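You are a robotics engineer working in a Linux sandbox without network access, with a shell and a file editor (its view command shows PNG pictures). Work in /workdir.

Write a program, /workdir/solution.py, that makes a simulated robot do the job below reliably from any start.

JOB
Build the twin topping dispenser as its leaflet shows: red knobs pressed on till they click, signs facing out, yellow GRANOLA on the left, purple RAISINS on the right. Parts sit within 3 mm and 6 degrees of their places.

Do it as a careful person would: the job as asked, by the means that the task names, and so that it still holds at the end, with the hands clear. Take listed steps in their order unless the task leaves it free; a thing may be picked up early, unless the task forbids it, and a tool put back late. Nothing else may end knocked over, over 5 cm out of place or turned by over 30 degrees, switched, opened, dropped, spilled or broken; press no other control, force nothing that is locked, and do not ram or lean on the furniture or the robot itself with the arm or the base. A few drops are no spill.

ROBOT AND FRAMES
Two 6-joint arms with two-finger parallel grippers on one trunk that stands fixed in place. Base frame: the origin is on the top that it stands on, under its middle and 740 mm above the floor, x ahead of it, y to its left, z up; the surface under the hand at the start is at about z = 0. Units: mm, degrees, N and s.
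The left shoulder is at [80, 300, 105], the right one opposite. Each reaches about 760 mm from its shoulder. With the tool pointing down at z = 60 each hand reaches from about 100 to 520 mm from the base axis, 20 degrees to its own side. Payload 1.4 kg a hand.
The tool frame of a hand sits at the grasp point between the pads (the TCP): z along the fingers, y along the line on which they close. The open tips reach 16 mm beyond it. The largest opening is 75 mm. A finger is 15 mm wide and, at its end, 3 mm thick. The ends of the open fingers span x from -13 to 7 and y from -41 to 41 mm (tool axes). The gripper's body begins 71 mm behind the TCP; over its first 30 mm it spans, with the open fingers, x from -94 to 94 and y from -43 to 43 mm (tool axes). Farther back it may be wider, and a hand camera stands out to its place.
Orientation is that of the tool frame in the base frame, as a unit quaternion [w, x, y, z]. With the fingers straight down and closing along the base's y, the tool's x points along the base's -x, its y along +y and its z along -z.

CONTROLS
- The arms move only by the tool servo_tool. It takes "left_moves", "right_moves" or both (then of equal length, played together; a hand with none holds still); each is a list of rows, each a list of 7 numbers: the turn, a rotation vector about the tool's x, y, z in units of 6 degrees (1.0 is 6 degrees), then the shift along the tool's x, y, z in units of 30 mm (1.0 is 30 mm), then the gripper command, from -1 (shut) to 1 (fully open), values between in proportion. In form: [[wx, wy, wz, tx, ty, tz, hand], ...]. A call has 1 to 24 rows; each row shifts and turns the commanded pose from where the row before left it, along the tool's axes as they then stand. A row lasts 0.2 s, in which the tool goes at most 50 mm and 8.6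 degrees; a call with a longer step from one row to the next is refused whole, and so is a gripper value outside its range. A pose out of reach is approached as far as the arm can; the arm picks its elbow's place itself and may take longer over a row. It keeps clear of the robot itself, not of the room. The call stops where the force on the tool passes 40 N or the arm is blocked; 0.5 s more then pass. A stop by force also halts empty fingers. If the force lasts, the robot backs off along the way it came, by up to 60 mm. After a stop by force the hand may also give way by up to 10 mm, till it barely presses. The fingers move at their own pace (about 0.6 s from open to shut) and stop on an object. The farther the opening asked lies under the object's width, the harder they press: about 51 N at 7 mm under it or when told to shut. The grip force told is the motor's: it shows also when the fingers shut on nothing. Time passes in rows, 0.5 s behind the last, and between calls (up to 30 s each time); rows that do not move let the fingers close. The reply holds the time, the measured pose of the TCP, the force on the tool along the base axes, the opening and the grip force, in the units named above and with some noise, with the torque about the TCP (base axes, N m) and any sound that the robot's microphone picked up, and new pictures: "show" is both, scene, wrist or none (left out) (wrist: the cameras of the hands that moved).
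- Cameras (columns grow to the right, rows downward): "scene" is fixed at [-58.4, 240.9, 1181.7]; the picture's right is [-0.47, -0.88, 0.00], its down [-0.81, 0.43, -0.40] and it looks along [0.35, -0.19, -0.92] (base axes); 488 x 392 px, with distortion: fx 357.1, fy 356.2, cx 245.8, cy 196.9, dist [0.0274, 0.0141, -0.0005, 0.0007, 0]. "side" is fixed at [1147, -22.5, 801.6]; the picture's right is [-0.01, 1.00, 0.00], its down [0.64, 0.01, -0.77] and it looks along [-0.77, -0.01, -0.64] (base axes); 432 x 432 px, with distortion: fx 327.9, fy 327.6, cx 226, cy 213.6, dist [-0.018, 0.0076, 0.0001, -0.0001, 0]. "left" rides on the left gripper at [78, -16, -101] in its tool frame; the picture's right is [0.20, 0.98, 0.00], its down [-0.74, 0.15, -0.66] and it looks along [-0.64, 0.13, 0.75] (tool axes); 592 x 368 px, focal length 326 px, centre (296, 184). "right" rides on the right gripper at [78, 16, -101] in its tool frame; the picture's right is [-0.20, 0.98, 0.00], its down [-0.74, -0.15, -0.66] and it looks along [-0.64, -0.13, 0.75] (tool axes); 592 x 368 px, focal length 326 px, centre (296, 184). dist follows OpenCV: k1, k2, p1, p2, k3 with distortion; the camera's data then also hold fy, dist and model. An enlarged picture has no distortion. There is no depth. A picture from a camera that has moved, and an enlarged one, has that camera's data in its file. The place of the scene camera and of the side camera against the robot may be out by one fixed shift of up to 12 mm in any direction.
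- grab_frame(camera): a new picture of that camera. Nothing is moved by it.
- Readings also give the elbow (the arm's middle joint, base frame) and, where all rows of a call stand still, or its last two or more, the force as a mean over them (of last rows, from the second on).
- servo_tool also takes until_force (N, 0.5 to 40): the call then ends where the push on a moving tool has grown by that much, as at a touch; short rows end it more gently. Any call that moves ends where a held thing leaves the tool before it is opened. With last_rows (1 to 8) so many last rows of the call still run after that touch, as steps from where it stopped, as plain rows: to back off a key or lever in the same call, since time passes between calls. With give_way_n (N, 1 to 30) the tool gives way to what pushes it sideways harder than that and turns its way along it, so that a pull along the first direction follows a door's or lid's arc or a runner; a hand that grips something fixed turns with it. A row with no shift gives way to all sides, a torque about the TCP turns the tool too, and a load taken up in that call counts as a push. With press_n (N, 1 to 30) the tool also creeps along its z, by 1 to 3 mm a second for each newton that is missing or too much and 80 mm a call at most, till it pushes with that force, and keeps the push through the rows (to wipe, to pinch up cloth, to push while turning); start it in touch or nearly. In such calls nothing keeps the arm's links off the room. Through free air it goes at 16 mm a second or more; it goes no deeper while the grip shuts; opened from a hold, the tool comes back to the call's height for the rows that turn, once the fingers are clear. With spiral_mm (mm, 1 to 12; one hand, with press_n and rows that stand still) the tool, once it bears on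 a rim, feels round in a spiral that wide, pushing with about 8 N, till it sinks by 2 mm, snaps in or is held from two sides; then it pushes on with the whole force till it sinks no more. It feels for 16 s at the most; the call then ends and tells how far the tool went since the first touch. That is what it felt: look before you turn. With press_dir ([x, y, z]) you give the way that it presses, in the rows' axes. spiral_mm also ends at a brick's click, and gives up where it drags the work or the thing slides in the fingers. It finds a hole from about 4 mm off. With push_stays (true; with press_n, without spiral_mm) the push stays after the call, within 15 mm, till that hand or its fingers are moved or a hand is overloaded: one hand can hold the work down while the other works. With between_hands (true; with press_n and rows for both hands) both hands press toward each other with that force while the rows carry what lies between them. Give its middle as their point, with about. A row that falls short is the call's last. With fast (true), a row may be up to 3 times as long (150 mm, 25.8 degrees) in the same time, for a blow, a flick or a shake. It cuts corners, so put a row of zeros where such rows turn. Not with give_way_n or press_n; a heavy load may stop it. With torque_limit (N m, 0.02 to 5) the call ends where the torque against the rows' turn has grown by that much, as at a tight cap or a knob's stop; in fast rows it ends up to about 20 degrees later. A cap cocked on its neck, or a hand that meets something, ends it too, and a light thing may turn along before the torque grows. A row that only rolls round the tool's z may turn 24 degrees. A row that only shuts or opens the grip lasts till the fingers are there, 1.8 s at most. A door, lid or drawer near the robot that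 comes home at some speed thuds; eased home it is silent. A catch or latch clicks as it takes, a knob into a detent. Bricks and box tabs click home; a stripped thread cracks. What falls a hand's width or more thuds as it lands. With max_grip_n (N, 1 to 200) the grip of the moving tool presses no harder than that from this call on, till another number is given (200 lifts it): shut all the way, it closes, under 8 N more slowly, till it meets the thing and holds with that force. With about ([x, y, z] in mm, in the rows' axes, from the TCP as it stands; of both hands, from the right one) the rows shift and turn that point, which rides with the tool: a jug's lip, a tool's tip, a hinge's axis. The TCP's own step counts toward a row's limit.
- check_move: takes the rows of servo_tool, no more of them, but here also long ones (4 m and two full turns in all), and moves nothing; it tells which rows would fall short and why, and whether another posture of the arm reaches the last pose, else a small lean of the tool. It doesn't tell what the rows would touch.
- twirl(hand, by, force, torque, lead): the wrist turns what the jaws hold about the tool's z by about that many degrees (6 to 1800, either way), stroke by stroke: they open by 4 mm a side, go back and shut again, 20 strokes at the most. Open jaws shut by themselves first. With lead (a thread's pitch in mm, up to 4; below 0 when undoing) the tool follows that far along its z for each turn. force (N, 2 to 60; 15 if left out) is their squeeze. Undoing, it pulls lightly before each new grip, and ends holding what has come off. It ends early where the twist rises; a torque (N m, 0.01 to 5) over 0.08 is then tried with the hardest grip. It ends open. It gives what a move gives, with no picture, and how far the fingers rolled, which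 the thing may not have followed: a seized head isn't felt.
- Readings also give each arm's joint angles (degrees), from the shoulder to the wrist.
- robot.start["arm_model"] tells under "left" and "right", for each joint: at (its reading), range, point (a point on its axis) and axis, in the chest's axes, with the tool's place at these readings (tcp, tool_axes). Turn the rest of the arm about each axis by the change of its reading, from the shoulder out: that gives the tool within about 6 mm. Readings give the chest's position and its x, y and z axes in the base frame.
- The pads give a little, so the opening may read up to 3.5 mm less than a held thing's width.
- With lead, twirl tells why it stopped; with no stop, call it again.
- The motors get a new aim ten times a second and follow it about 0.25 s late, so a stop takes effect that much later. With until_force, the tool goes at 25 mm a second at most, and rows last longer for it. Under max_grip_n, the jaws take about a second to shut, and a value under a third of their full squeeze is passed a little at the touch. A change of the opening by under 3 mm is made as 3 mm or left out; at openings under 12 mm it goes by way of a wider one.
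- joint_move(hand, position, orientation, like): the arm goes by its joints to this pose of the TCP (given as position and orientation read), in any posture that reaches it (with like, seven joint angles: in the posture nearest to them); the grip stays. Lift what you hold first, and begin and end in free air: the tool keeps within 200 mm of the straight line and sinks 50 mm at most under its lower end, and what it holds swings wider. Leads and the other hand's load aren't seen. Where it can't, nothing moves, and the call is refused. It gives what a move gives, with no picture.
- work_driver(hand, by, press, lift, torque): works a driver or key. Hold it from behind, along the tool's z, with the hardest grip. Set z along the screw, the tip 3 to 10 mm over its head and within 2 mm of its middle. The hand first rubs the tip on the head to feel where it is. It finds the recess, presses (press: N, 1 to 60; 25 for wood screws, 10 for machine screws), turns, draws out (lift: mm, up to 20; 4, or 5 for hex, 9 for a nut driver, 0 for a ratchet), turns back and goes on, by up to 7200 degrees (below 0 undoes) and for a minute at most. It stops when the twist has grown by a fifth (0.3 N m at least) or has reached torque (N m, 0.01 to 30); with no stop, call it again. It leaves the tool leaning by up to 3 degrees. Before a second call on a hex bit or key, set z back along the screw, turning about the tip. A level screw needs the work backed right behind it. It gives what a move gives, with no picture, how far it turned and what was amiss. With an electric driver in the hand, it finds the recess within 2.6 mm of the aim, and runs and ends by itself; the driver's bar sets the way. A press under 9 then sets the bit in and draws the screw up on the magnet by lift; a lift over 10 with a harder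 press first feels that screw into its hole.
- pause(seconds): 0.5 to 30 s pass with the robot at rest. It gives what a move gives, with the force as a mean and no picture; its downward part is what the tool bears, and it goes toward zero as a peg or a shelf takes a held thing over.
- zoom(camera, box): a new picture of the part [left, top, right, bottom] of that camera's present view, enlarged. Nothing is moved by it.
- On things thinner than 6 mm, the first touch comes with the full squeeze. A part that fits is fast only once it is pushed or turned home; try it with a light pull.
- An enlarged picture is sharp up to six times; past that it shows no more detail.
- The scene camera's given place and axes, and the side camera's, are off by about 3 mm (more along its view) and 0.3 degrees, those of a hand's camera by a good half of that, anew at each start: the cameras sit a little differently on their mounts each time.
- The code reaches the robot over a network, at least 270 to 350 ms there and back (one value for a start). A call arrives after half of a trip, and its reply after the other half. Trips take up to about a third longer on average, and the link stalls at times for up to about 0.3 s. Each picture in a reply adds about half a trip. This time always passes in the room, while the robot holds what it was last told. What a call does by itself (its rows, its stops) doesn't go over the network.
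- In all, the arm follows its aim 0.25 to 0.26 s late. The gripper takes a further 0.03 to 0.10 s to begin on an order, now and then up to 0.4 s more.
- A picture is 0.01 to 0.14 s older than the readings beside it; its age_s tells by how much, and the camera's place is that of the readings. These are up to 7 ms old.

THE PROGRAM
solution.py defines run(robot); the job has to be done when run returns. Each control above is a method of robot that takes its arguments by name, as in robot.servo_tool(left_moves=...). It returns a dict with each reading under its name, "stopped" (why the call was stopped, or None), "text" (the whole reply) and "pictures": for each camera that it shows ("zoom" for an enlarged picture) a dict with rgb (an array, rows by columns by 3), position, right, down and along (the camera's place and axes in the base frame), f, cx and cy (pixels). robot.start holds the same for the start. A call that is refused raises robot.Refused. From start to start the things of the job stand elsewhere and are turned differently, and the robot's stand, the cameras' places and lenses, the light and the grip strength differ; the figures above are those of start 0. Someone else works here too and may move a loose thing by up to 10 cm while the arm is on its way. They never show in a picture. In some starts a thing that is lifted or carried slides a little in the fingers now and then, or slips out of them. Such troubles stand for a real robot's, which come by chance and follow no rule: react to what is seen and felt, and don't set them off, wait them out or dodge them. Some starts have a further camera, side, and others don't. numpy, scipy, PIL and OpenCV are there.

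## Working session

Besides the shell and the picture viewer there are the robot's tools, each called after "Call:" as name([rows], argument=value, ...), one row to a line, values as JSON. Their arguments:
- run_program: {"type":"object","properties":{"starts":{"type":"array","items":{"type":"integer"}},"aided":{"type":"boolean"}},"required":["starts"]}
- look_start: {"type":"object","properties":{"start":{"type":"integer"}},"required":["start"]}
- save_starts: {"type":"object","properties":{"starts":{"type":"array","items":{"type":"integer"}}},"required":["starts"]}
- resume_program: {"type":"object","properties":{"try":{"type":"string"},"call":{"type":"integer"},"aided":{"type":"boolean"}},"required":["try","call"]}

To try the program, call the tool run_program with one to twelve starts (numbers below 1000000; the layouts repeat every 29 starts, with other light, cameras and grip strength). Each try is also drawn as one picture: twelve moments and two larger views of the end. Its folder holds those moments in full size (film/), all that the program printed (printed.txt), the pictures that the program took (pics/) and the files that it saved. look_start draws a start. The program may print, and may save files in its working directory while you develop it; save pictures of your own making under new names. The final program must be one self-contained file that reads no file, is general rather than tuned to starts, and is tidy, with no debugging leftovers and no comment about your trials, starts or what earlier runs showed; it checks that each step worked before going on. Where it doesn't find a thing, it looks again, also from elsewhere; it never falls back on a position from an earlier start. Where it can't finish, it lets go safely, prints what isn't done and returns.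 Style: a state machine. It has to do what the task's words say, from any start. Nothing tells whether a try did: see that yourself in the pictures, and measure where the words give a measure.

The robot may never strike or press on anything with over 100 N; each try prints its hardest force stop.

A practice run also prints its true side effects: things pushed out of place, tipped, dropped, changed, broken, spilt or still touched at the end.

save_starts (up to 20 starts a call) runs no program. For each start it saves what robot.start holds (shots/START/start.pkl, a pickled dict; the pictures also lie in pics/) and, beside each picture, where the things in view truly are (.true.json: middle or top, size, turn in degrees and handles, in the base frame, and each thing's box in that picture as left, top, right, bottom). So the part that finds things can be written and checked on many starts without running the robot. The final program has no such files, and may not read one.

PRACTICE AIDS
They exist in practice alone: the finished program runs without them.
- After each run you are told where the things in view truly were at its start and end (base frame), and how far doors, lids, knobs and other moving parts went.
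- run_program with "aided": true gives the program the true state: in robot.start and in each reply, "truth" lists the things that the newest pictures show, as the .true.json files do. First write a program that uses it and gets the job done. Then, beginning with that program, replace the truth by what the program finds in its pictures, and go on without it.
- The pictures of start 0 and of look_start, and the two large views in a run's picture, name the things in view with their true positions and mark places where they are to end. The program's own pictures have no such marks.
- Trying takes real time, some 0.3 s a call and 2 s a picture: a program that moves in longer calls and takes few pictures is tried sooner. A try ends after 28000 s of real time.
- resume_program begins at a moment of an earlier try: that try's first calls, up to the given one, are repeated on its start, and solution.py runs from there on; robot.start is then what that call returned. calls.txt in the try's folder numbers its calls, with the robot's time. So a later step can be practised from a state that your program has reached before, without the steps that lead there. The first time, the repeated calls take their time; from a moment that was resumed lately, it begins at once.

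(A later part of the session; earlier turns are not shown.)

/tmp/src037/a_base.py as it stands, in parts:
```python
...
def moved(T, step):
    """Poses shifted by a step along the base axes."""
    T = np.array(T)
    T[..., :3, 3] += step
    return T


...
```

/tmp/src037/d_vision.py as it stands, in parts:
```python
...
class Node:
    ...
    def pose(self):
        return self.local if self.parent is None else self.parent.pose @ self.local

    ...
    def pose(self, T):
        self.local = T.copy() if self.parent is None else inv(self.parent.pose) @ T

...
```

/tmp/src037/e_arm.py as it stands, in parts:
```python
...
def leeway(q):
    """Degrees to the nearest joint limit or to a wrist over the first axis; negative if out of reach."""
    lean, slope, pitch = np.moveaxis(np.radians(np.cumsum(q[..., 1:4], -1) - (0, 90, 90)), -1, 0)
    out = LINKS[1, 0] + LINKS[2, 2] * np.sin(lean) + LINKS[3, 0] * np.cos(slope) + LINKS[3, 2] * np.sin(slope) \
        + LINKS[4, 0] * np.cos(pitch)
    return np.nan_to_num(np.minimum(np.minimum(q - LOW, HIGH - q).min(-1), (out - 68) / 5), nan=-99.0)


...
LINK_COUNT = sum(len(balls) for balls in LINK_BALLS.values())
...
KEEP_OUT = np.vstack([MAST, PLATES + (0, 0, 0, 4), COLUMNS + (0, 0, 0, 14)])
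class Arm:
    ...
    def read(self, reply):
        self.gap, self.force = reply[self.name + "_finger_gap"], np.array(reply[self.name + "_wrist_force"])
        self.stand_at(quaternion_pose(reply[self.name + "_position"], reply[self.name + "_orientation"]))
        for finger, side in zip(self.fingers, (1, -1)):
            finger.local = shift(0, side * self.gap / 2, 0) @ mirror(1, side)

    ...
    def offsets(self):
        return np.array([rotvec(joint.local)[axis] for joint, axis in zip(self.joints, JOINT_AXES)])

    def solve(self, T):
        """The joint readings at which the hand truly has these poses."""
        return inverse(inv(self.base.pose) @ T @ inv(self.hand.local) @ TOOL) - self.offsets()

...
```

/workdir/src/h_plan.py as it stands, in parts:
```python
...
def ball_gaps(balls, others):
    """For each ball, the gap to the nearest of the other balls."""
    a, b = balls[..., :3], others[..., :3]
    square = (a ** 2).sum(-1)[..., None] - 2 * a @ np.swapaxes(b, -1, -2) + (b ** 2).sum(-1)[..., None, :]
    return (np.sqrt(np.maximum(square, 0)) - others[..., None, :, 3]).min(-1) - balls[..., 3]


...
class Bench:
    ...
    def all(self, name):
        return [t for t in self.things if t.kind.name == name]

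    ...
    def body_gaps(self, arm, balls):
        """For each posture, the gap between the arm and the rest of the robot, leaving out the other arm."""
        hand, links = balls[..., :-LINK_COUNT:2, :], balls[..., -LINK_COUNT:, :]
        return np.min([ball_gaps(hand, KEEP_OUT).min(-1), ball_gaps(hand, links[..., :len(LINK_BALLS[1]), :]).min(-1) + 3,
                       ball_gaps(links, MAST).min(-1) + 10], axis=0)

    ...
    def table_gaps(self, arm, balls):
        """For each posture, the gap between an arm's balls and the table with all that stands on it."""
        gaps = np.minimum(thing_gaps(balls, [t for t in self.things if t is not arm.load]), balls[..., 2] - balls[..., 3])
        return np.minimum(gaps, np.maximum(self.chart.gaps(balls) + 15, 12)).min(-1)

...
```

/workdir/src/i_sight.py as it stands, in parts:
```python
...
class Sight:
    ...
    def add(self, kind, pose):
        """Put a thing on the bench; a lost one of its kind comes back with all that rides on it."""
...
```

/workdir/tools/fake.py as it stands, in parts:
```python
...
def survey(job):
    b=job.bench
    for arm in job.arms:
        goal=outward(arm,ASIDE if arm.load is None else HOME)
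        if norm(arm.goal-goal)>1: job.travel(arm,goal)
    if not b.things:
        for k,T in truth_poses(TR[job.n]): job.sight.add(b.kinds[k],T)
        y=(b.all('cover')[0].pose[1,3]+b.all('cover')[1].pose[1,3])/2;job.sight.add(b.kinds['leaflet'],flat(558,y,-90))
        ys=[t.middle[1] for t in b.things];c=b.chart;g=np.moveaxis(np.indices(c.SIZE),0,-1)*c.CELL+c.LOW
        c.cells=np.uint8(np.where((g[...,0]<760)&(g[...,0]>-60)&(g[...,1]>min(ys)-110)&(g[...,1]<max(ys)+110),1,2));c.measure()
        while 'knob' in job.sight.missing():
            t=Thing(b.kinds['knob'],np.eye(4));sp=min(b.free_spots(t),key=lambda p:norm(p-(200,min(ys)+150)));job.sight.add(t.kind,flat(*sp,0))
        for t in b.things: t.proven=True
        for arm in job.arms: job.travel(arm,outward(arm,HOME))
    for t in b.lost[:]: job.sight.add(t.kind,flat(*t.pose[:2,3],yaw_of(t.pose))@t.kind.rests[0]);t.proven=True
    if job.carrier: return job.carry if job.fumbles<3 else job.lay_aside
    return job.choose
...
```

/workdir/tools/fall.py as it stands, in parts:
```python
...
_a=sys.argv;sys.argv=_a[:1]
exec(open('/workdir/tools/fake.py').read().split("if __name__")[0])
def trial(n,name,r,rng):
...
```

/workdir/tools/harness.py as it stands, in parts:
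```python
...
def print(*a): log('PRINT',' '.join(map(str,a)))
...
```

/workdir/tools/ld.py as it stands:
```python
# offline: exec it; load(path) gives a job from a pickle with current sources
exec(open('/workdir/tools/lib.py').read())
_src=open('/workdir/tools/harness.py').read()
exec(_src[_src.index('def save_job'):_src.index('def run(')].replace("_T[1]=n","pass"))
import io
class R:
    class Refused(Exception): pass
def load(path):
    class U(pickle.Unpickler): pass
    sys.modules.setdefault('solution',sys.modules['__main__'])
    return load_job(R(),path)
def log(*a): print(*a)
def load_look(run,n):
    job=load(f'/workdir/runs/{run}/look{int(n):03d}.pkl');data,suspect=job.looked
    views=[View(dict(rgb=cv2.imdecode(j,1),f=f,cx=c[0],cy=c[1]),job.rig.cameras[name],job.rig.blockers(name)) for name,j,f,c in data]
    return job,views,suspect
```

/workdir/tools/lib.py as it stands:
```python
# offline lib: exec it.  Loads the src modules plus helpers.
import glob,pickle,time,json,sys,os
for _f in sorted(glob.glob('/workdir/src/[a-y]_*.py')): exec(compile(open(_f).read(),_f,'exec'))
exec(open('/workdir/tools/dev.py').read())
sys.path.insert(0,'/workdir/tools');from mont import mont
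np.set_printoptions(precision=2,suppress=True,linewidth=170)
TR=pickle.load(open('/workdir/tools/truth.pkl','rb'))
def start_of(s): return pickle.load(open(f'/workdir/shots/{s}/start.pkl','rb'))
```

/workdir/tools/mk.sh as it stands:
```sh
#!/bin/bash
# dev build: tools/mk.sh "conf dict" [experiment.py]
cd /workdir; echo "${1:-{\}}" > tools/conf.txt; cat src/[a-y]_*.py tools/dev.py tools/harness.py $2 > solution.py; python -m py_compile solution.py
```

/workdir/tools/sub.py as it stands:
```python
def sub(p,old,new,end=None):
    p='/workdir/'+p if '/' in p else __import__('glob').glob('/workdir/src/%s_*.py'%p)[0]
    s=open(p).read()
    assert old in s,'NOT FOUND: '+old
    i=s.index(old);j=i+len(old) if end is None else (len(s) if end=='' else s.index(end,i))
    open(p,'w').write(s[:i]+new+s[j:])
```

```bash
cd /workdir; cat src/c_models.py | sed -n 1,134p; sed -n 1,92p src/e_arm.py
```

```text
# ---------------------------------------------------------------- the things of the job
# In its own frame each stands as in the finished dispenser, with the front toward -y.

STATIONS = (-66.0, 66.0)
ALONG_Y = turn(X, 90)
BOTH_SIDES = (mirror(1), mirror(-1))


def corner_plates(shape, foot, tip, bevel, **how):
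    """Eight bevelled plates that take the corners of a housing between them."""
    outline = [(30, foot), (32.5, foot), (32.5, tip), (32.2, tip), (30, bevel)]
    at = how.pop("at", np.eye(4))
    for quarter, side in itertools.product(turns(Z, 4), BOTH_SIDES):
        shape.piece(prism(outline, 1, (18.8, 32.5)), at @ quarter @ side, **how)


def stand_shape():
    s = Shape("dark")
    s.box((-130, 130), (-78, 78), (0, 9))
    s.box((-130, 130), (52, 60), (9, 77))
    s.box((-130, 130), (-36, 60), (77, 85))
    for x in STATIONS:
        at = shift(x, 0, 0)
        s.lathe([(24, 85), (23.15, 85), (23.15, 77)], at)
        s.box((-36, 36), (36, 50), (9, 17.3), at=at)
        for side in BOTH_SIDES:
            s.piece(prism([(41.7, 50), (46.7, 50), (46.7, -62), (45.7, -62), (41.7, -50.5)], 2, (9, 15)), at @ side)
        corner_plates(s, 85, 108, 104.8, at=at)
    return s.finish()


def pan_shape():
    s, stretch = Shape("green"), (33.1, 47.6)
    s.box((-37.5, 37.5), (-52, 52), (0.1, 2.3), edges=False)
    s.ring([(4.9, 1), (6.4, 1), (6.9, 2.1), (6.9, 14.8), (6.3, 15.7), (5.4, 15.7), (4.9, 14.8)], 8, stretch)
    s.lathe([(0, 0), (5, 0), (6, 0.27), (6.73, 1), (7, 2), (7, 14.8), (6.84, 15.4), (6.4, 15.84), (5.8, 16), (5.2, 15.84),
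             (4.76, 15.4), (4.6, 14.8), (4.6, 2.7), (0, 2.4)], None, 16, stretch)
    s.box((-13.6, 13.6), (-70.3, -54.4), (6, 21.5))
    return s.finish()


def chute_shape():
    s = Shape("dark")
    s.lathe([(18.5, 0), (21.7, 0), (21.7, 27.6), (28.5, 27.6), (28.5, 38), (25.2, 38), (18.5, 27.5), (18.5, 0)])
    s.ring([(19.3, 0), (21.6, 0), (21.6, 27.6), (19.3, 27.6)])
    s.ring([(19.3, 27.6), (28.4, 27.6), (28.4, 38), (26.2, 38)])
    return s.finish()


def housing_shape():
    s = Shape("white")
    for half in turns(Z, 2):
        s.box((26, 29), (-29, 29), (0, 40), at=half)
        s.box((-5.5, 5.5), (26, 29), (0, 27.2), at=half)
        for side in BOTH_SIDES:
            s.piece(prism([(26, 0), (26, 40), (7.3, 40), (5.5, 36.8), (5.5, 0)], 1, (26, 29)), half @ side)
    return s.finish()


def wheel_shape():
    s = Shape("orange")
    s.lathe([(0, -31.5), (3.8, -31.5), (5, -30), (5, -24.6), (8.9, -24.6), (8.9, 24.6), (5, 24.6), (5, 51),
             (3.8, 52.5), (0, 52.5)], ALONG_Y)
    s.rod(8.9, (-24.6, 24.6), ALONG_Y)
    s.rod(5, (-30, 51), ALONG_Y, tinted=False)
    for sixth in turns(Y, 6):
        s.box((8.5, 22.9), (-22, 22), (-1, 1), at=sixth)
    return s.finish()


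def knob_shape():
    s = Shape("red")
    s.lathe([(0, 0), (11.7, 0), (11.7, 16), (20.4, 16), (20.4, 27.3), (19, 29), (0, 29)])
    s.rod(11.7, (0, 16))
    s.rod(20.2, (16, 27.3))
    s.rod(18.8, (27.3, 29))
    return s.finish()


def hopper_shape():
    s = Shape("clear")
    funnel = np.array([(a - d, b * (a - d), z) for a, z in ((29, 27.7), (48, 49.5)) for d in (0, 2.5) for b in (-1, 1)])
    for quarter in turns(Z, 4):
        s.box((45.5, 48), (-48, 45.5), (49.5, 106), at=quarter, clear=True)
        s.piece(funnel, quarter, clear=True)
        s.box((26.5, 29), (-29, 26.5), (7.8, 27.7), at=quarter, clear=True, tinted=False)
        s.box((29, 32.5), (-32.5, 29), (11.7, 16.2), at=quarter, tinted=False)
    corner_plates(s, 12, 0, 3, tinted=False)
    s.box((-30, 30), (-55.8, -48), (64.4, 67.4), tinted=False)
    for side in BOTH_SIDES:
        s.box((26.7, 30), (-54, -48), (67.4, 92.3), at=side, tinted=False)
        s.box((21.6, 30), (-55.8, -54), (67.4, 92.3), at=side, tinted=False)
    return s.finish()


def sign_shape(tint):
    s = Shape(tint)
    s.box((-25, 25), (-2, 2), (0, 36))
    return s.finish()


def cover_shape():
    s = Shape("dark")
    s.box((-48, 48), (-48, 48), (7, 10.2))
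    s.box((-42.7, 42.7), (-42.7, 42.7), (0, 7))
    s.lathe([(12.7, 10.2), (11.7, 10.2), (11.7, 29), (10.4, 31), (0, 31)])
    s.rod(11.7, (10.2, 29))
    return s.finish()


def rack_shape():
    s = Shape("dark")
    s.box((-34.5, 34.5), (-42, 42), (0, 3.6))
    for y, side in itertools.product((-26, 26), (1, -1)):
        rail = [(2.5, 3.6), (6.7, 3.6), (6.7, 13.2), (3.8, 13.2), (2.5, 11.3)]
        s.piece(prism(rail, 0, (-28.8, 28.8)), shift(0, y, 0) @ mirror(1, side))
    return s.finish()


def leaflet_shape():
    s = Shape("paper")
    s.box((-210, 210), (0, 2), (0, 297), at=turn(X, -30))
    s.piece(prism([(8, 0), (210, 0), (130, 205)], 0, (-140, 140)), edges=False, tinted=False)
    return s.finish()


def finger_shape():
    """A finger, somewhat enlarged, as it hides things from the hand's camera."""
    s = Shape()
    tip = [(x, y, 17.5) for x in (-12, 9) for y in (-1.5, 6)]
    s.piece(np.array(tip + [(x, y, -60) for x in (-88, 12) for y in (-2, 32)], float))
    s.box((-100, 12), (-40, 32), (-72, -57))
    return s.finish()

# ---------------------------------------------------------------- the arms

LOW = np.array([-148.0, -88.0, 22.0, -89.0, -84.0, -119.0])
HIGH = np.array([148.0, 118.0, 175.0, 89.0, 84.0, 119.0])
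LINKS = np.array([[0, 0, 0], [20, 0, 0], [0, 0, 264], [245, 0, 60], [74, 0, 0], [0, 0, 0]], float)
JOINT_AXES = (2, 1, 1, 1, 2, 0)
TOOL = shift(166.3, 0, -44) @ turn(Y, 90)
WIDEST, NARROWEST = 75.0, 14.0
BASE_DOUBT = (0.5, 0.6, 0.1, 10, 6, 2.5)
JOINT_DOUBT = (0.8, 0.6, 0.6, 2.8, 2.3, 3.5)
MOUNT_DOUBT = (0.2, 0.2, 0.2, 1.2, 1.2, 1.2)
FRICTION = np.array([0.13, 0.24, 0.3, 0.3, 0.18, 0.16])
STIFFNESS = 1000 * np.array([80, 80, 80, 10, 10, 10])
WOBBLE = np.array([0.25, 0.25, 0.25, 1.0, 1.0, 1.0])


def link_steps(q):
    """Each link's pose in the link before it, for joint angles of any leading shape."""
    a = np.radians(np.asarray(q, float) - (0, 0, 90, 0, 0, 0))
    step = np.zeros(a.shape + (4, 4))
    step[..., :3, 3], step[..., 3, 3] = LINKS, 1
    for k, axis in enumerate(JOINT_AXES):
        i, j = (axis + 1) % 3, (axis + 2) % 3
        step[..., k, axis, axis] = 1
        step[..., k, i, i] = step[..., k, j, j] = np.cos(a[..., k])
        step[..., k, j, i], step[..., k, i, j] = np.sin(a[..., k]), -np.sin(a[..., k])
    return step


def frames(base, q, tool=TOOL):
    """Poses of the six links and the tool."""
    chain = list(itertools.accumulate(np.moveaxis(link_steps(q), -3, 0), np.matmul, initial=base))[1:]
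    return np.stack(chain + [chain[-1] @ tool], -3)


def inverse(T):
    """Joint angles for tool poses seen from the shoulder; NaN where the arm is too short."""
    x, y, z = T[..., :3, 0], T[..., :3, 1], T[..., :3, 2]
    wrist = T[..., :3, 3] - TOOL[0, 3] * z + TOOL[2, 3] * x
    heading = np.arctan2(wrist[..., 1], wrist[..., 0])
    c, s = np.cos(heading), np.sin(heading)
    swing = np.arcsin(np.clip(c * z[..., 1] - s * z[..., 0], -1, 1))
    pitch = np.arctan2(-z[..., 2], c * z[..., 0] + s * z[..., 1])
    pitch = np.where(pitch < -np.pi / 2, pitch + 2 * np.pi, pitch)
    up = np.stack([np.sin(pitch) * c, np.sin(pitch) * s, np.cos(pitch)], -1)
    roll = np.arctan2((y * up).sum(-1), -(x * up).sum(-1))
    u = np.hypot(wrist[..., 0], wrist[..., 1]) - LINKS[1, 0] - LINKS[4, 0] * np.cos(pitch)
    v = wrist[..., 2] + LINKS[4, 0] * np.sin(pitch)
    upper, fore, span = LINKS[2, 2], norm(LINKS[3]), np.hypot(u, v)
    cosine = (upper ** 2 + span ** 2 - fore ** 2) / (2 * upper * span)
    lean = np.arctan2(u, v) - np.arccos(np.where(np.abs(cosine) <= 1, cosine, np.nan))
    slope = np.arctan2(upper * np.cos(lean) - v, u - upper * np.sin(lean)) + np.arctan2(LINKS[3, 2], LINKS[3, 0])
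    return np.degrees(np.stack([heading, lean, slope - lean + np.pi / 2, pitch - slope, swing, roll], -1))


def leeway(q):
    """Degrees to the nearest joint limit or to a wrist over the first axis; negative if out of reach."""
    lean, slope, pitch = np.moveaxis(np.radians(np.cumsum(q[..., 1:4], -1) - (0, 90, 90)), -1, 0)
    out = LINKS[1, 0] + LINKS[2, 2] * np.sin(lean) + LINKS[3, 0] * np.cos(slope) + LINKS[3, 2] * np.sin(slope) \
        + LINKS[4, 0] * np.cos(pitch)
    return np.nan_to_num(np.minimum(np.minimum(q - LOW, HIGH - q).min(-1), (out - 68) / 5), nan=-99.0)


def row_of_balls(first, last, radius, count):
    return np.c_[np.linspace(first, last, count), np.full(count, radius)]


def finger_balls():
    """Balls (x, y, z, r) that fill the finger on the side of +y when the gripper is shut."""
    rows = ((14, -8, 2, 3), (9, -14, 2.5, 3), (3, -22, 3.3, 3), (-4, -30, 4.2, 3), (-12, -37, 5.3, 3),
            (-22, -45, 6.6, 3), (-34, -57, 8.3, 4), (-48, -76, 10, 4), (-63, -97, 12, 5))
    return np.vstack([row_of_balls((x + r, r, z), (7 - r, r, z), r, count) for z, x, r, count in rows])


def body_balls(camera):
    rails = [row_of_balls((-85, y, -75), (-4, y, -75), 17, 4) for y in (-29, 0, 29)]
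    head = camera + (5, 0, -7)
    return np.vstack(rails + [row_of_balls((-44, 0, -105), (-44, 0, -165), 35, 3), [(-82, 0, -98, 20), (*head, 21)],
                              row_of_balls((-8, 5, -117), head - (22, 0, 0), 9, 5)])


FINGER_BALLS = finger_balls()
LINK_BALLS = {1: row_of_balls((0, 0, 0), (0, 0, 264), (50, 44, 40, 39, 40, 45, 50), 7),
              2: row_of_balls((35, 0, 55), (245, 0, 60), (48, 43, 39, 39, 43, 46), 6),
              3: np.vstack([row_of_balls((74, 0, 35), (74, 0, 72), 44, 2), [(30, 0, 45, 48)]])}
LINK_COUNT = sum(len(balls) for balls in LINK_BALLS.values())
MAST = np.vstack([[(0, 0, 10, 58)], row_of_balls((0, 0, 60), (-119, 4, 658), 36, 14), [(-119, 4, 700, 55)]])
PLATES = np.vstack([row_of_balls((60, y - 80, -18), (60, y + 80, -18), 48, 5) for y in (300, -300)])
COLUMNS = np.vstack([row_of_balls((60, y, 40), (60, y, 90), 52, 2) for y in (300, -300)])
FURNITURE = np.vstack([MAST, PLATES, COLUMNS])
KEEP_OUT = np.vstack([MAST, PLATES + (0, 0, 0, 4), COLUMNS + (0, 0, 0, 14)])
```

```bash
cd /workdir; cat > /tmp/q.py <<'EOF'
exec(open('/workdir/tools/ld.py').read())
job=load('runs/037_start45/job242.pkl');b=job.bench
c=[t for t in b.all('chute') if t.station is None][0];arm=job.rig.arms['left']
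print(arm.base.pose[:3,3],arm.offsets())
H=np.array([h[0] for h in c.kind.holds]);W=np.array([h[1] for h in c.kind.holds])
T=(c.pose@c.kind.symmetry[:,None]@H[None]).reshape(-1,4,4);W=np.tile(W,24)
q=arm.solve(T);lw=leeway(q)
bg=b.body_gaps(arm,arm.balls(np.nan_to_num(q),75.))
tg=b.table_gaps(arm,arm.balls(np.nan_to_num(q),75.))
ok=np.flatnonzero((lw>-3)&(T[:,2,2]<.3))
for k in ok[np.argsort(-np.minimum(bg[ok],lw[ok]*3))][:14]:
    balls=arm.balls(q[k],75.);hand=balls[:-LINK_COUNT]
    print(q[k].round(),'lw %.1f body %.1f keep %.1f tab %.1f'%(lw[k],bg[k],ball_gaps(hand,KEEP_OUT).min(),tg[k]),T[k,:3,2].round(2),T[k,:3,0].round(2),W[k])
EOF
python /tmp/q.py; grep -h "TEXT" runs/03[5-7]_start*/log.txt | grep -v "other arm" | cut -c1-260 | head -20
```

```text
[ 76.12 285.37 100.37] [ 0.07  0.38  0.17  4.28 -1.02  2.41]
[ -2.  55. 118.  83.   0.  -2.] lw 5.5 body 18.5 keep 20.0 tab -111.9 [-0.99  0.02 -0.16] [-0.16  0.    0.99] 43.4
[-13.  55. 118.  83.   5.  -1.] lw 5.8 body 16.2 keep 24.4 tab -111.9 [-0.95  0.28 -0.16] [-0.15  0.04  0.99] 43.4
[ -2.  47. 121.  80.   0.  -2.] lw 9.2 body 15.9 keep 19.4 tab -81.3 [-0.95  0.02 -0.31] [-0.31  0.01  0.95] 43.4
[-13.  47. 121.  80.   4.  -1.] lw 9.5 body 13.5 keep 23.9 tab -81.2 [-0.91  0.27 -0.31] [-0.3   0.09  0.95] 43.4
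[-23.  55. 119.  82.   9.  -1.] lw 6.8 body 13.2 keep 14.2 tab -111.9 [-0.84  0.51 -0.16] [-0.13  0.08  0.99] 43.4
[ -2.  38. 124.  76.   0.  -2.] lw 12.8 body 13.2 keep 19.1 tab -49.2 [-0.89  0.02 -0.45] [-0.45  0.01  0.89] 43.4
[ -2.  44. 121.  82.   0.  -2.] lw 6.5 body 11.3 keep 17.5 tab -65.3 [-0.95  0.02 -0.31] [-0.31  0.01  0.95] 57.0
[-23.  46. 123.  79.   8.   0.] lw 10.4 body 11.2 keep 13.6 tab -81.1 [-0.81  0.5  -0.31] [-0.26  0.16  0.95] 43.4
[-13.  52. 119.  85.   5.  -1.] lw 3.6 body 12.1 keep 22.9 tab -95.9 [-0.95  0.28 -0.16] [-0.15  0.04  0.99] 57.0
[ -2.  52. 119.  86.   0.  -2.] lw 3.3 body 14.7 keep 18.3 tab -95.9 [-0.99  0.02 -0.16] [-0.16  0.    0.99] 57.0
[  9.  55. 118.  83.  -4.  -3.] lw 6.0 body 9.7 keep 9.7 tab -111.9 [-0.96 -0.23 -0.16] [-0.15 -0.04  0.99] 43.4
[-13.  38. 125.  76.   4.  -0.] lw 13.1 body 9.7 keep 23.6 tab -49.2 [-0.85  0.25 -0.45] [-0.44  0.13  0.89] 43.4
[-23.  63. 117.  86.   9.  -2.] lw 3.2 body 16.2 keep 15.0 tab -140.5 [-0.85  0.52 -0.  ] [0. 0. 1.] 43.4
[ -2.  35. 124.  79.   0.  -2.] lw 9.7 body 9.3 keep 16.9 tab -33.2 [-0.89  0.02 -0.45] [-0.45  0.01  0.89] 57.0
 669.8 c465 TEXT left hand would fall short: row 19, 20, 22, 23, 24 (row 19: the arm would meet the robot's body; short by 18.0 mm and 0.0 degrees; no clear posture reaches the last pose from here)
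 669.8 c467 TEXT left hand would fall short: row 17, 18, 19, 20, 21, 22, 23, 24 (row 17: the arm would meet the robot's body; short by 4.0 mm and 1.0 degrees; no clear posture reaches the last pose from here)
 669.8 c469 TEXT left hand would fall short: row 20, 23 (row 20: the arm would meet the robot's body; short by 6.0 mm and 0.0 degrees; another posture of the arm reaches the last pose)
 669.8 c471 TEXT left hand would fall short: row 19, 20, 21, 22, 23, 24 (row 19: the arm would meet the robot's body; short by 20.0 mm and 0.0 degrees; no clear posture reaches the last pose from here)
 669.8 c473 TEXT left hand would fall short: row 19, 20, 21, 22, 23, 24 (row 19: the arm would meet the robot's body; short by 22.0 mm and 0.0 degrees; no clear posture reaches the last pose from here)
 669.8 c475 TEXT left hand would fall short: row 19, 20, 21, 22, 23, 24 (row 19: the arm would meet the robot's body; short by 19.0 mm and 0.0 degrees; no clear posture reaches the last pose from here)
 390.7 c174 TEXT left hand would fall short: row 11, 12, 13, 14, 15, 16 (row 11: the arm would meet the robot's body; short by 31.0 mm and 5.0 degrees; another posture of the arm reaches the last pose)
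 390.7 c175 TEXT left hand would fall short: row 11, 12, 13, 14, 15, 16 (row 11: the arm would meet the robot's body; short by 31.0 mm and 5.0 degrees; another posture of the arm reaches the last pose)
 457.3 c198 TEXT right hand would fall short: row 10, 11, 12, 13, 14, 15 (row 10: the arm would meet the robot's body; short by 25.0 mm and 5.0 degrees; another posture of the arm reaches the last pose)
 457.3 c199 TEXT right hand would fall short: row 10, 11, 12, 13, 14, 15, 23, 24 (row 10: the arm would meet the robot's body; short by 25.0 mm and 5.0 degrees; no clear posture reaches the last pose from here; it does with the tool turned by [-15.0, -1.0, 1.0
 457.3 c200 TEXT right hand would fall short: row 10, 11, 12, 13, 14, 15, 23, 24 (row 10: the arm would meet the robot's body; short by 25.0 mm and 5.0 degrees; no clear posture reaches the last pose from here; it does with the tool turned by [-15.0, -1.0, 1.0
 457.3 c201 TEXT right hand would fall short: row 10, 11, 12, 13, 14, 15 (row 10: the arm would meet the robot's body; short by 25.0 mm and 5.0 degrees; another posture of the arm reaches the last pose)
 457.3 c202 TEXT right hand would fall short: row 10, 11, 12, 13, 14, 15, 23, 24 (row 10: the arm would meet the robot's body; short by 25.0 mm and 5.0 degrees; no clear posture reaches the last pose from here; it does with the tool turned by [-15.0, -1.0, 1.0
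 574.4 c229 TEXT right hand would fall short: row 9, 10, 11, 12, 13, 14, 15 (row 9: the arm would meet the robot's body; short by 41.0 mm and 7.0 degrees; another posture of the arm reaches the last pose)
 786.8 c358 TEXT left hand would fall short: row 19, 20, 21, 22, 23, 24 (row 19: the arm would meet the robot's body; short by 19.0 mm and 0.0 degrees; no clear posture reaches the last pose from here)
 805.5 c365 TEXT right hand out of reach, approached as far as the arm can: row 9 (row 9: the arm would meet the robot's body; short by 8.0 mm and 3.0 degrees)
 836.4 c387 TEXT left hand would fall short: row 19, 20, 21, 22, 23, 24 (row 19: the arm would meet the robot's body; short by 17.0 mm and 0.0 degrees; no clear posture reaches the last pose from here)
 836.4 c389 TEXT left hand would fall short: row 19, 20, 21, 22, 23, 24 (row 19: the arm would meet the robot's body; short by 17.0 mm and 0.0 degrees; no clear posture reaches the last pose from here)
 836.4 c391 TEXT left hand would fall short: row 19, 20, 21, 22, 23, 24 (row 19: the arm would meet the robot's body; short by 16.0 mm and 0.0 degrees; no clear posture reaches the last pose from here; it does with the tool turned by [-20.0, -19.0, 11.0] degre
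 836.4 c393 TEXT left hand would fall short: row 19, 20, 21, 22, 23, 24 (row 19: the arm would meet the robot's body; short by 17.0 mm and 0.0 degrees; no clear posture reaches the last pose from here)
```

```bash
cd /workdir; python - <<'EOF'
exec(open('/workdir/tools/sub.py').read())
sub('tools/fake.py',"job.sight.add(b.kinds[k],T)","job.sight.add(b.kinds[k],moved(T,SH))")
sub('tools/fake.py',"VERB=","SH=np.array(eval(os.environ.get('SH','0,0')+',0'),float)\nVERB=")
EOF
(SH=-18,0 timeout 560 python tools/fake.py "[16,12,19,2,4]" > /tmp/f1.txt 2>&1 &  SH=0,0 timeout 560 python tools/fake.py "[1,9,10,23,24,26]" > /tmp/f2.txt 2>&1; wait); cat /tmp/f1.txt /tmp/f2.txt
```

```text
16 t678 cpu66 RpanR5 panR0 RpanL9 panL2 chuL2 <choose: no hand can bring the chute to its place> <not done: chute and the steps that follow>
12 t876 cpu74 RpanR4 panR0 RpanL7 panL1 chuR2 chuL2 houR0 houL1 wheR1 knoR0 RknoL4 knoR0 hopL2 hopR1 raiL2 RgraL10 graR2 covR0 covL0
19 t920 cpu118 panR6 PpanR2 RpanR11 panR5 PpanR0 chuR2 houR1 wheR1 RknoL4 knoR0 RknoR4 knoR0 hopR0 hopR2 RraiR11 raiR3 RgraR11 graR3 covR0
2 t924 cpu94 panL6 RpanR13 panR5 PpanR0 chuR2 houR0 wheR2 wheR3 knoR0 RknoR4 knoR0 hopL1 RhopR5 hopR0 RgraR11 graL2 RraiR11 raiR3 covL0 covR0
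4 t541 cpu59 panR2 RpanR12 panR5 PpanR0 chuR2 <choose: no hand can bring the chute to its place> <not done: chute and the steps that follow>
1 t821 cpu98 RpanR7 panR1 panL9 chuR2 houR0 wheR2 knoL2 RknoR4 knoL0 RgraR0 RraiR0 hopR1 RhopR8 hopR2 raiR4 RgraR15 graR2 covR0 covR2
9 t1008 cpu160 RpanR7 panR2 RpanR7 panR1 chuR2 houR0 houR1 RwheR6 wheR1 wheR4 RknoR4 knoR0 RknoR4 knoR0 RhopL7 hopR0 RhopR11 RhopR9 hopR0 RraiR11 raiR3 RgraR11 graR3 covR0
10 t947 cpu107 panR1 RpanR7 panL2 chuR2 houR1 wheL3 wheR3 RknoL4 knoL0 RknoR4 knoR0 RhopL5 hopR0 RhopR7 hopR2 raiL2 graR2 covL0 covR0
23 t839 cpu50 panL2 RpanR6 panR0 chuR2 chuL2 houR0 houL0 wheR1 wheL2 knoR0 knoL1 hopL1 RhopR7 hopR1 raiL2 graR2 covL0 covR0
24 t1034 cpu54 panL1 chuR2 chuL2 houR0 houL0 wheL1 wheL3 knoL1 hopR1 RhopL8 hopL1 RgraR11 graL2 RraiR11 <carry: the right arm doesn't reach> raiR3 covR0 covL0
26 t810 cpu46 panL2 panR9 PpanR0 chuL2 houR0 houL0 wheR3 wheL2 knoR0 knoL1 hopL2 RhopR6 hopR1 raiL2 graL2 covL0 covR0
```

```bash
cd /workdir; rm -rf /tmp/src038; cp -r src /tmp/src038; tools/mk.sh "dict(tmax=2600)"; df -h /workdir | tail -1
```

```text
/dev/vda        252G   17G   65G  21% /
```

Call:
run_program(starts=[52,53,55,56,57,31,68,30], aided=true)

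```text
start 52: the program ran to its end; ended at 1320 s after 749 calls; force stops 0; side effects: none; picture: runs/038_start52/film.png
truly, at the start (base frame, mm): dispenser stand middle [333.0, -34.0, 54.0], turned -90.0 degrees; catch pan middle [211.0, 325.0, 11.0], turned 78.0 degrees; black chute middle [145.0, 115.0, 19.0], turned 134.0 degrees; wheel housing middle [365.0, 207.0, 20.0], turned -165.0 degrees; paddle wheel middle [471.0, 55.0, 21.0], turned -80.0 degrees; clear hopper middle [468.0, 318.0, 53.0], turned 8.0 degrees; granola sign middle [457.0, -62.0, 22.0], turned -94.0 degrees; hopper cover middle [481.0, 174.0, 16.0], turned -82.0 degrees; catch pan middle [233.0, -475.0, 11.0], turned 15.0 degrees; black chute middle [167.0, -36.0, 19.0], turned 40.0 degrees; wheel housing middle [257.0, -324.0, 20.0], turned -139.0 degrees; paddle wheel middle [493.0, -143.0, 21.0], turned -87.0 degrees; clear hopper middle [613.0, -446.0, 53.0], turned 13.0 degrees; raisins sign middle [509.0, -65.0, 22.0], turned -94.0 degrees; hopper cover middle [426.0, -250.0, 16.0], turned -88.0 degrees; red knob middle [245.0, 209.0, 15.0], turned 99.0 degrees
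truly, at the end (base frame, mm): dispenser stand middle [333.0, -34.0, 54.0], turned -90.0 degrees; catch pan middle [306.0, -100.0, 21.0], turned -90.0 degrees; black chute middle [332.0, 31.0, 76.0], turned 150.0 degrees; wheel housing middle [332.0, 31.0, 115.0], turned -90.0 degrees; paddle wheel middle [322.0, 30.0, 127.0], turned -90.0 degrees; clear hopper middle [468.0, 318.0, 53.0], turned 8.0 degrees; granola sign middle [457.0, -62.0, 22.0], turned -94.0 degrees; hopper cover middle [481.0, 174.0, 16.0], turned -82.0 degrees; catch pan middle [306.0, 32.0, 21.0], turned -90.0 degrees; black chute middle [332.0, -100.0, 76.0], turned 24.0 degrees; wheel housing middle [332.0, -100.0, 115.0], turned -90.0 degrees; paddle wheel middle [322.0, -101.0, 127.0], turned -90.0 degrees; clear hopper middle [613.0, -446.0, 53.0], turned 13.0 degrees; raisins sign middle [509.0, -65.0, 22.0], turned -94.0 degrees; hopper cover middle [426.0, -250.0, 16.0], turned -88.0 degrees; red knob middle [279.0, 30.0, 127.0], turned 90.0 degrees
placed 9 cpu 138 calls 749

start 53: the program ran to its end; ended at 1322 s after 911 calls; force stops 0; side effects: none; picture: runs/038_start53/film.png
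truly, at the start (base frame, mm): dispenser stand middle [248.0, 43.0, 54.0], turned 170.0 degrees; catch pan middle [341.0, 361.0, 11.0], turned -87.0 degrees; black chute middle [197.0, 231.0, 19.0], turned -135.0 degrees; wheel housing middle [331.0, 254.0, 20.0], turned 105.0 degrees; paddle wheel middle [488.0, 203.0, 21.0], turned -94.0 degrees; clear hopper middle [607.0, 477.0, 53.0], turned 53.0 degrees; granola sign middle [452.0, 71.0, 22.0], turned -92.0 degrees; hopper cover middle [485.0, 295.0, 16.0], turned -90.0 degrees; catch pan middle [224.0, -269.0, 11.0], turned -137.0 degrees; black chute middle [126.0, -138.0, 19.0], turned 119.0 degrees; wheel housing middle [356.0, -123.0, 20.0], turned -88.0 degrees; paddle wheel middle [485.0, -10.0, 21.0], turned -90.0 degrees; clear hopper middle [514.0, -284.0, 53.0], turned 126.0 degrees; raisins sign middle [504.0, 70.0, 22.0], turned -92.0 degrees; hopper cover middle [469.0, -105.0, 16.0], turned -81.0 degrees; red knob middle [162.0, 484.0, 15.0], turned -73.0 degrees
truly, at the end (base frame, mm): dispenser stand middle [248.0, 43.0, 54.0], turned 170.0 degrees; catch pan middle [318.0, 58.0, 21.0], turned 170.0 degrees; black chute middle [182.0, 54.0, 76.0], turned -98.0 degrees; wheel housing middle [183.0, 55.0, 115.0], turned -9.0 degrees; paddle wheel middle [316.0, 44.0, 127.0], turned 170.0 degrees; clear hopper middle [183.0, 58.0, 180.0], turned 171.0 degrees; granola sign middle [325.0, 86.0, 211.0], turned 169.0 degrees; hopper cover middle [314.0, 36.0, 242.0], turned -100.0 degrees; catch pan middle [189.0, 81.0, 21.0], turned 170.0 degrees; black chute middle [312.0, 30.0, 76.0], turned -175.0 degrees; wheel housing middle [313.0, 33.0, 115.0], turned -10.0 degrees; paddle wheel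 middle [185.0, 64.0, 127.0], turned 171.0 degrees; clear hopper middle [315.0, 39.0, 180.0], turned 170.0 degrees; raisins sign middle [191.0, 104.0, 213.0], turned 171.0 degrees; hopper cover middle [182.0, 55.0, 241.0], turned -9.0 degrees; red knob middle [192.0, 106.0, 127.0], turned 170.0 degrees
placed 16 cpu 139 calls 911

start 55: the program ran to its end; ended at 1734 s after 1141 calls; force stops 0; side effects: none; picture: runs/038_start55/film.png
truly, at the start (base frame, mm): dispenser stand middle [289.0, -61.0, 54.0], turned -89.0 degrees; catch pan middle [297.0, 302.0, 11.0], turned 20.0 degrees; black chute middle [289.0, 135.0, 19.0], turned -58.0 degrees; wheel housing middle [162.0, 145.0, 20.0], turned 72.0 degrees; paddle wheel middle [435.0, 40.0, 21.0], turned -90.0 degrees; clear hopper middle [502.0, 328.0, 53.0], turned -71.0 degrees; granola sign middle [407.0, -49.0, 22.0], turned -96.0 degrees; hopper cover middle [411.0, 140.0, 16.0], turned -83.0 degrees; catch pan middle [362.0, -519.0, 11.0], turned 131.0 degrees; black chute middle [154.0, -216.0, 19.0], turned -117.0 degrees; wheel housing middle [303.0, -314.0, 20.0], turned 149.0 degrees; paddle wheel middle [439.0, -176.0, 21.0], turned -86.0 degrees; clear hopper middle [550.0, -417.0, 53.0], turned -21.0 degrees; raisins sign middle [458.0, -54.0, 22.0], turned -96.0 degrees; hopper cover middle [435.0, -265.0, 16.0], turned -90.0 degrees; red knob middle [74.0, 149.0, 15.0], turned -178.0 degrees
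truly, at the end (base frame, mm): dispenser stand middle [290.0, -61.0, 54.0], turned -90.0 degrees; catch pan middle [263.0, 6.0, 21.0], turned -89.0 degrees; black chute middle [289.0, 6.0, 76.0], turned -92.0 degrees; wheel housing middle [289.0, 6.0, 115.0], turned 90.0 degrees; paddle wheel middle [278.0, 5.0, 127.0], turned -90.0 degrees; clear hopper middle [286.0, 6.0, 180.0], turned -90.0 degrees; granola sign middle [241.0, 7.0, 213.0], turned -90.0 degrees; hopper cover middle [291.0, 6.0, 241.0], turned -90.0 degrees; catch pan middle [264.0, -127.0, 21.0], turned -90.0 degrees; black chute middle [290.0, -126.0, 76.0], turned -101.0 degrees; wheel housing middle [290.0, -127.0, 115.0], turned 91.0 degrees; paddle wheel middle [279.0, -127.0, 127.0], turned -90.0 degrees; clear hopper middle [286.0, -127.0, 180.0], turned -90.0 degrees; raisins sign middle [240.0, -128.0, 213.0], turned -90.0 degrees; hopper cover middle [291.0, -126.0, 241.0], turned -90.0 degrees; red knob middle [236.0, -127.0, 126.0], turned -89.0 degrees
placed 16 cpu 146 calls 1141

start 56: the program ran to its end; ended at 1463 s after 918 calls; force stops 0; side effects: none; picture: runs/038_start56/film.png
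truly, at the start (base frame, mm): dispenser stand middle [325.0, -110.0, 54.0], turned -90.0 degrees; catch pan middle [347.0, 117.0, 11.0], turned 126.0 degrees; black chute middle [166.0, -167.0, 19.0], turned -101.0 degrees; wheel housing middle [159.0, 66.0, 20.0], turned 7.0 degrees; paddle wheel middle [478.0, -15.0, 21.0], turned -94.0 degrees; clear hopper middle [492.0, 213.0, 53.0], turned 2.0 degrees; granola sign middle [448.0, -94.0, 22.0], turned -95.0 degrees; hopper cover middle [485.0, 95.0, 16.0], turned -90.0 degrees; catch pan middle [337.0, -470.0, 11.0], turned 4.0 degrees; black chute middle [267.0, -329.0, 19.0], turned -34.0 degrees; wheel housing middle [542.0, -415.0, 20.0], turned 119.0 degrees; paddle wheel middle [486.0, -195.0, 21.0], turned -106.0 degrees; clear hopper middle [504.0, -552.0, 53.0], turned -7.0 degrees; raisins sign middle [500.0, -98.0, 22.0], turned -95.0 degrees; hopper cover middle [417.0, -315.0, 16.0], turned 8.0 degrees; red knob middle [87.0, 92.0, 15.0], turned -177.0 degrees
truly, at the end (base frame, mm): dispenser stand middle [325.0, -110.0, 54.0], turned -90.0 degrees; catch pan middle [298.0, -176.0, 21.0], turned -90.0 degrees; black chute middle [325.0, -44.0, 76.0], turned -118.0 degrees; wheel housing middle [326.0, -44.0, 115.0], turned -90.0 degrees; paddle wheel middle [315.0, -45.0, 127.0], turned -90.0 degrees; clear hopper middle [322.0, -45.0, 180.0], turned -89.0 degrees; granola sign middle [276.0, -44.0, 213.0], turned -90.0 degrees; hopper cover middle [327.0, -44.0, 241.0], turned -89.0 degrees; catch pan middle [298.0, -43.0, 21.0], turned -90.0 degrees; black chute middle [325.0, -175.0, 76.0], turned -3.0 degrees; wheel housing middle [325.0, -177.0, 115.0], turned 90.0 degrees; paddle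 wheel middle [315.0, -176.0, 127.0], turned -90.0 degrees; clear hopper middle [322.0, -176.0, 180.0], turned -89.0 degrees; raisins sign middle [274.0, -177.0, 213.0], turned -89.0 degrees; hopper cover middle [326.0, -176.0, 241.0], turned 0.0 degrees; red knob middle [273.0, -45.0, 127.0], turned -90.0 degrees
placed 16 cpu 166 calls 918

start 57: the program ran to its end; ended at 946 s after 344 calls; force stops 0; side effects: td tray1 on the floor; picture: runs/038_start57/film.png
truly, at the start (base frame, mm): dispenser stand middle [311.0, -64.0, 54.0], turned -91.0 degrees; catch pan middle [331.0, 307.0, 11.0], turned 94.0 degrees; black chute middle [158.0, 177.0, 19.0], turned -81.0 degrees; wheel housing middle [372.0, 187.0, 20.0], turned 27.0 degrees; paddle wheel middle [463.0, 102.0, 21.0], turned -81.0 degrees; clear hopper middle [646.0, 263.0, 53.0], turned 161.0 degrees; granola sign middle [441.0, -46.0, 22.0], turned -90.0 degrees; hopper cover middle [497.0, 290.0, 16.0], turned -130.0 degrees; catch pan middle [167.0, -427.0, 11.0], turned -54.0 degrees; black chute middle [333.0, -318.0, 19.0], turned 163.0 degrees; wheel housing middle [150.0, -56.0, 20.0], turned -107.0 degrees; paddle wheel middle [459.0, -131.0, 21.0], turned -92.0 degrees; clear hopper middle [478.0, -500.0, 53.0], turned 15.0 degrees; raisins sign middle [493.0, -45.0, 22.0], turned -90.0 degrees; hopper cover middle [485.0, -265.0, 16.0], turned -90.0 degrees; red knob middle [176.0, 87.0, 15.0], turned 175.0 degrees
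truly, at the end (base frame, mm): dispenser stand middle [311.0, -64.0, 54.0], turned -91.0 degrees; catch pan middle [283.0, -128.0, 21.0], turned -91.0 degrees; black chute middle [158.0, 177.0, 19.0], turned -81.0 degrees; wheel housing middle [372.0, 187.0, 20.0], turned 27.0 degrees; paddle wheel middle [463.0, 102.0, 21.0], turned -81.0 degrees; clear hopper middle [646.0, 263.0, 53.0], turned 161.0 degrees; granola sign middle [441.0, -46.0, 22.0], turned -90.0 degrees; hopper cover middle [497.0, 290.0, 16.0], turned -130.0 degrees; catch pan middle [-129.0, -93.0, -729.0], turned 90.0 degrees; black chute middle [333.0, -318.0, 19.0], turned 163.0 degrees; wheel housing middle [150.0, -56.0, 20.0], turned -107.0 degrees; paddle wheel middle [459.0, -131.0, 21.0], turned -92.0 degrees; clear hopper middle [478.0, -500.0, 53.0], turned 15.0 degrees; raisins sign middle [493.0, -45.0, 22.0], turned -90.0 degrees; hopper cover middle [485.0, -265.0, 16.0], turned -90.0 degrees; red knob middle [176.0, 87.0, 15.0], turned 175.0 degrees
placed 1 cpu 255 calls 344

start 31: the program ran to its end; ended at 1708 s after 1083 calls; force stops 0; side effects: none; picture: runs/038_start31/film.png
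truly, at the start (base frame, mm): dispenser stand middle [328.0, -203.0, 54.0], turned -94.0 degrees; catch pan middle [198.0, 156.0, 11.0], turned 88.0 degrees; black chute middle [193.0, -15.0, 19.0], turned 2.0 degrees; wheel housing middle [325.0, 68.0, 20.0], turned 50.0 degrees; paddle wheel middle [490.0, -141.0, 21.0], turned -92.0 degrees; clear hopper middle [628.0, 91.0, 53.0], turned -20.0 degrees; granola sign middle [447.0, -224.0, 22.0], turned -90.0 degrees; hopper cover middle [464.0, 19.0, 16.0], turned -81.0 degrees; catch pan middle [330.0, -645.0, 11.0], turned 68.0 degrees; black chute middle [166.0, -430.0, 19.0], turned -15.0 degrees; wheel housing middle [156.0, -331.0, 20.0], turned -163.0 degrees; paddle wheel middle [482.0, -308.0, 21.0], turned -88.0 degrees; clear hopper middle [534.0, -555.0, 53.0], turned -18.0 degrees; raisins sign middle [499.0, -225.0, 22.0], turned -90.0 degrees; hopper cover middle [311.0, -469.0, 16.0], turned 104.0 degrees; red knob middle [80.0, -81.0, 15.0], turned -144.0 degrees
truly, at the end (base frame, mm): dispenser stand middle [328.0, -203.0, 54.0], turned -94.0 degrees; catch pan middle [306.0, -135.0, 21.0], turned -94.0 degrees; black chute middle [323.0, -269.0, 76.0], turned -58.0 degrees; wheel housing middle [332.0, -137.0, 115.0], turned 86.0 degrees; paddle wheel middle [322.0, -135.0, 127.0], turned -95.0 degrees; clear hopper middle [329.0, -137.0, 180.0], turned -94.0 degrees; granola sign middle [282.0, -132.0, 213.0], turned -95.0 degrees; hopper cover middle [322.0, -269.0, 241.0], turned -93.0 degrees; catch pan middle [296.0, -267.0, 21.0], turned -94.0 degrees; black chute middle [333.0, -137.0, 76.0], turned 77.0 degrees; wheel housing middle [322.0, -270.0, 115.0], turned 86.0 degrees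; paddle wheel middle [312.0, -269.0, 127.0], turned -94.0 degrees; clear hopper middle [319.0, -269.0, 180.0], turned -94.0 degrees; raisins sign middle [272.0, -267.0, 213.0], turned -94.0 degrees; hopper cover middle [333.0, -137.0, 241.0], turned 176.0 degrees; red knob middle [270.0, -265.0, 127.0], turned -94.0 degrees
placed 16 cpu 198 calls 1083

start 68: the program ran to its end; ended at 1553 s after 981 calls; force stops 0; side effects: none; picture: runs/038_start68/film.png
truly, at the start (base frame, mm): dispenser stand middle [226.0, -101.0, 54.0], turned -104.0 degrees; catch pan middle [310.0, 204.0, 11.0], turned -82.0 degrees; black chute middle [135.0, 141.0, 19.0], turned -38.0 degrees; wheel housing middle [289.0, 313.0, 20.0], turned 173.0 degrees; paddle wheel middle [451.0, -10.0, 21.0], turned -93.0 degrees; clear hopper middle [522.0, 259.0, 53.0], turned 153.0 degrees; granola sign middle [414.0, -119.0, 22.0], turned -72.0 degrees; hopper cover middle [460.0, 92.0, 16.0], turned 107.0 degrees; catch pan middle [467.0, -521.0, 11.0], turned -52.0 degrees; black chute middle [298.0, -331.0, 19.0], turned 95.0 degrees; wheel housing middle [228.0, -498.0, 20.0], turned 140.0 degrees; paddle wheel middle [412.0, -207.0, 21.0], turned -100.0 degrees; clear hopper middle [626.0, -468.0, 53.0], turned -55.0 degrees; raisins sign middle [463.0, -103.0, 22.0], turned -72.0 degrees; hopper cover middle [409.0, -328.0, 16.0], turned -21.0 degrees; red knob middle [241.0, 82.0, 15.0], turned -86.0 degrees
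truly, at the end (base frame, mm): dispenser stand middle [226.0, -101.0, 54.0], turned -104.0 degrees; catch pan middle [216.0, -32.0, 21.0], turned -104.0 degrees; black chute middle [242.0, -38.0, 76.0], turned -37.0 degrees; wheel housing middle [242.0, -37.0, 115.0], turned 75.0 degrees; paddle wheel middle [231.0, -34.0, 127.0], turned -105.0 degrees; clear hopper middle [207.0, -164.0, 180.0], turned -105.0 degrees; granola sign middle [194.0, -24.0, 213.0], turned -104.0 degrees; hopper cover middle [210.0, -164.0, 241.0], turned -15.0 degrees; catch pan middle [184.0, -158.0, 21.0], turned -104.0 degrees; black chute middle [209.0, -166.0, 76.0], turned -172.0 degrees; wheel housing middle [211.0, -165.0, 115.0], turned -104.0 degrees; paddle wheel middle [200.0, -163.0, 127.0], turned -105.0 degrees; clear hopper middle [238.0, -36.0, 180.0], turned -105.0 degrees; raisins sign middle [162.0, -153.0, 213.0], turned -106.0 degrees; hopper cover middle [242.0, -38.0, 241.0], turned 75.0 degrees; red knob middle [158.0, -153.0, 126.0], turned -105.0 degrees
placed 16 cpu 201 calls 981

start 30: the program ran to its end; ended at 1727 s after 1224 calls; force stops 0; side effects: none; picture: runs/038_start30/film.png
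truly, at the start (base frame, mm): dispenser stand middle [290.0, -342.0, 54.0], turned 178.0 degrees; catch pan middle [396.0, 42.0, 11.0], turned -78.0 degrees; black chute middle [167.0, -149.0, 19.0], turned 1.0 degrees; wheel housing middle [284.0, -206.0, 20.0], turned 156.0 degrees; paddle wheel middle [490.0, -213.0, 21.0], turned -94.0 degrees; clear hopper middle [546.0, 39.0, 53.0], turned -177.0 degrees; granola sign middle [470.0, -332.0, 22.0], turned -90.0 degrees; hopper cover middle [484.0, -110.0, 16.0], turned 82.0 degrees; catch pan middle [354.0, -677.0, 11.0], turned -21.0 degrees; black chute middle [67.0, -489.0, 19.0], turned -114.0 degrees; wheel housing middle [333.0, -533.0, 20.0], turned -49.0 degrees; paddle wheel middle [485.0, -416.0, 21.0], turned -85.0 degrees; clear hopper middle [603.0, -648.0, 53.0], turned 77.0 degrees; raisins sign middle [522.0, -332.0, 22.0], turned -90.0 degrees; hopper cover middle [485.0, -515.0, 16.0], turned -90.0 degrees; red knob middle [270.0, -78.0, 15.0], turned -60.0 degrees
truly, at the end (base frame, mm): dispenser stand middle [290.0, -342.0, 54.0], turned 178.0 degrees; catch pan middle [226.0, -314.0, 21.0], turned 178.0 degrees; black chute middle [224.0, -340.0, 76.0], turned -31.0 degrees; wheel housing middle [355.0, -344.0, 115.0], turned 179.0 degrees; paddle wheel middle [225.0, -332.0, 127.0], turned 179.0 degrees; clear hopper middle [356.0, -341.0, 180.0], turned 179.0 degrees; granola sign middle [357.0, -294.0, 213.0], turned 179.0 degrees; hopper cover middle [224.0, -340.0, 241.0], turned 90.0 degrees; catch pan middle [357.0, -317.0, 21.0], turned 179.0 degrees; black chute middle [355.0, -345.0, 76.0], turned 48.0 degrees; wheel housing middle [224.0, -340.0, 115.0], turned -1.0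 degrees; paddle wheel middle [356.0, -335.0, 127.0], turned 179.0 degrees; clear hopper middle [225.0, -336.0, 180.0], turned 179.0 degrees; raisins sign middle [225.0, -289.0, 213.0], turned 180.0 degrees; hopper cover middle [356.0, -345.0, 241.0], turned -91.0 degrees; red knob middle [226.0, -289.0, 127.0], turned -1.0 degrees
placed 16 cpu 238 calls 1224
```

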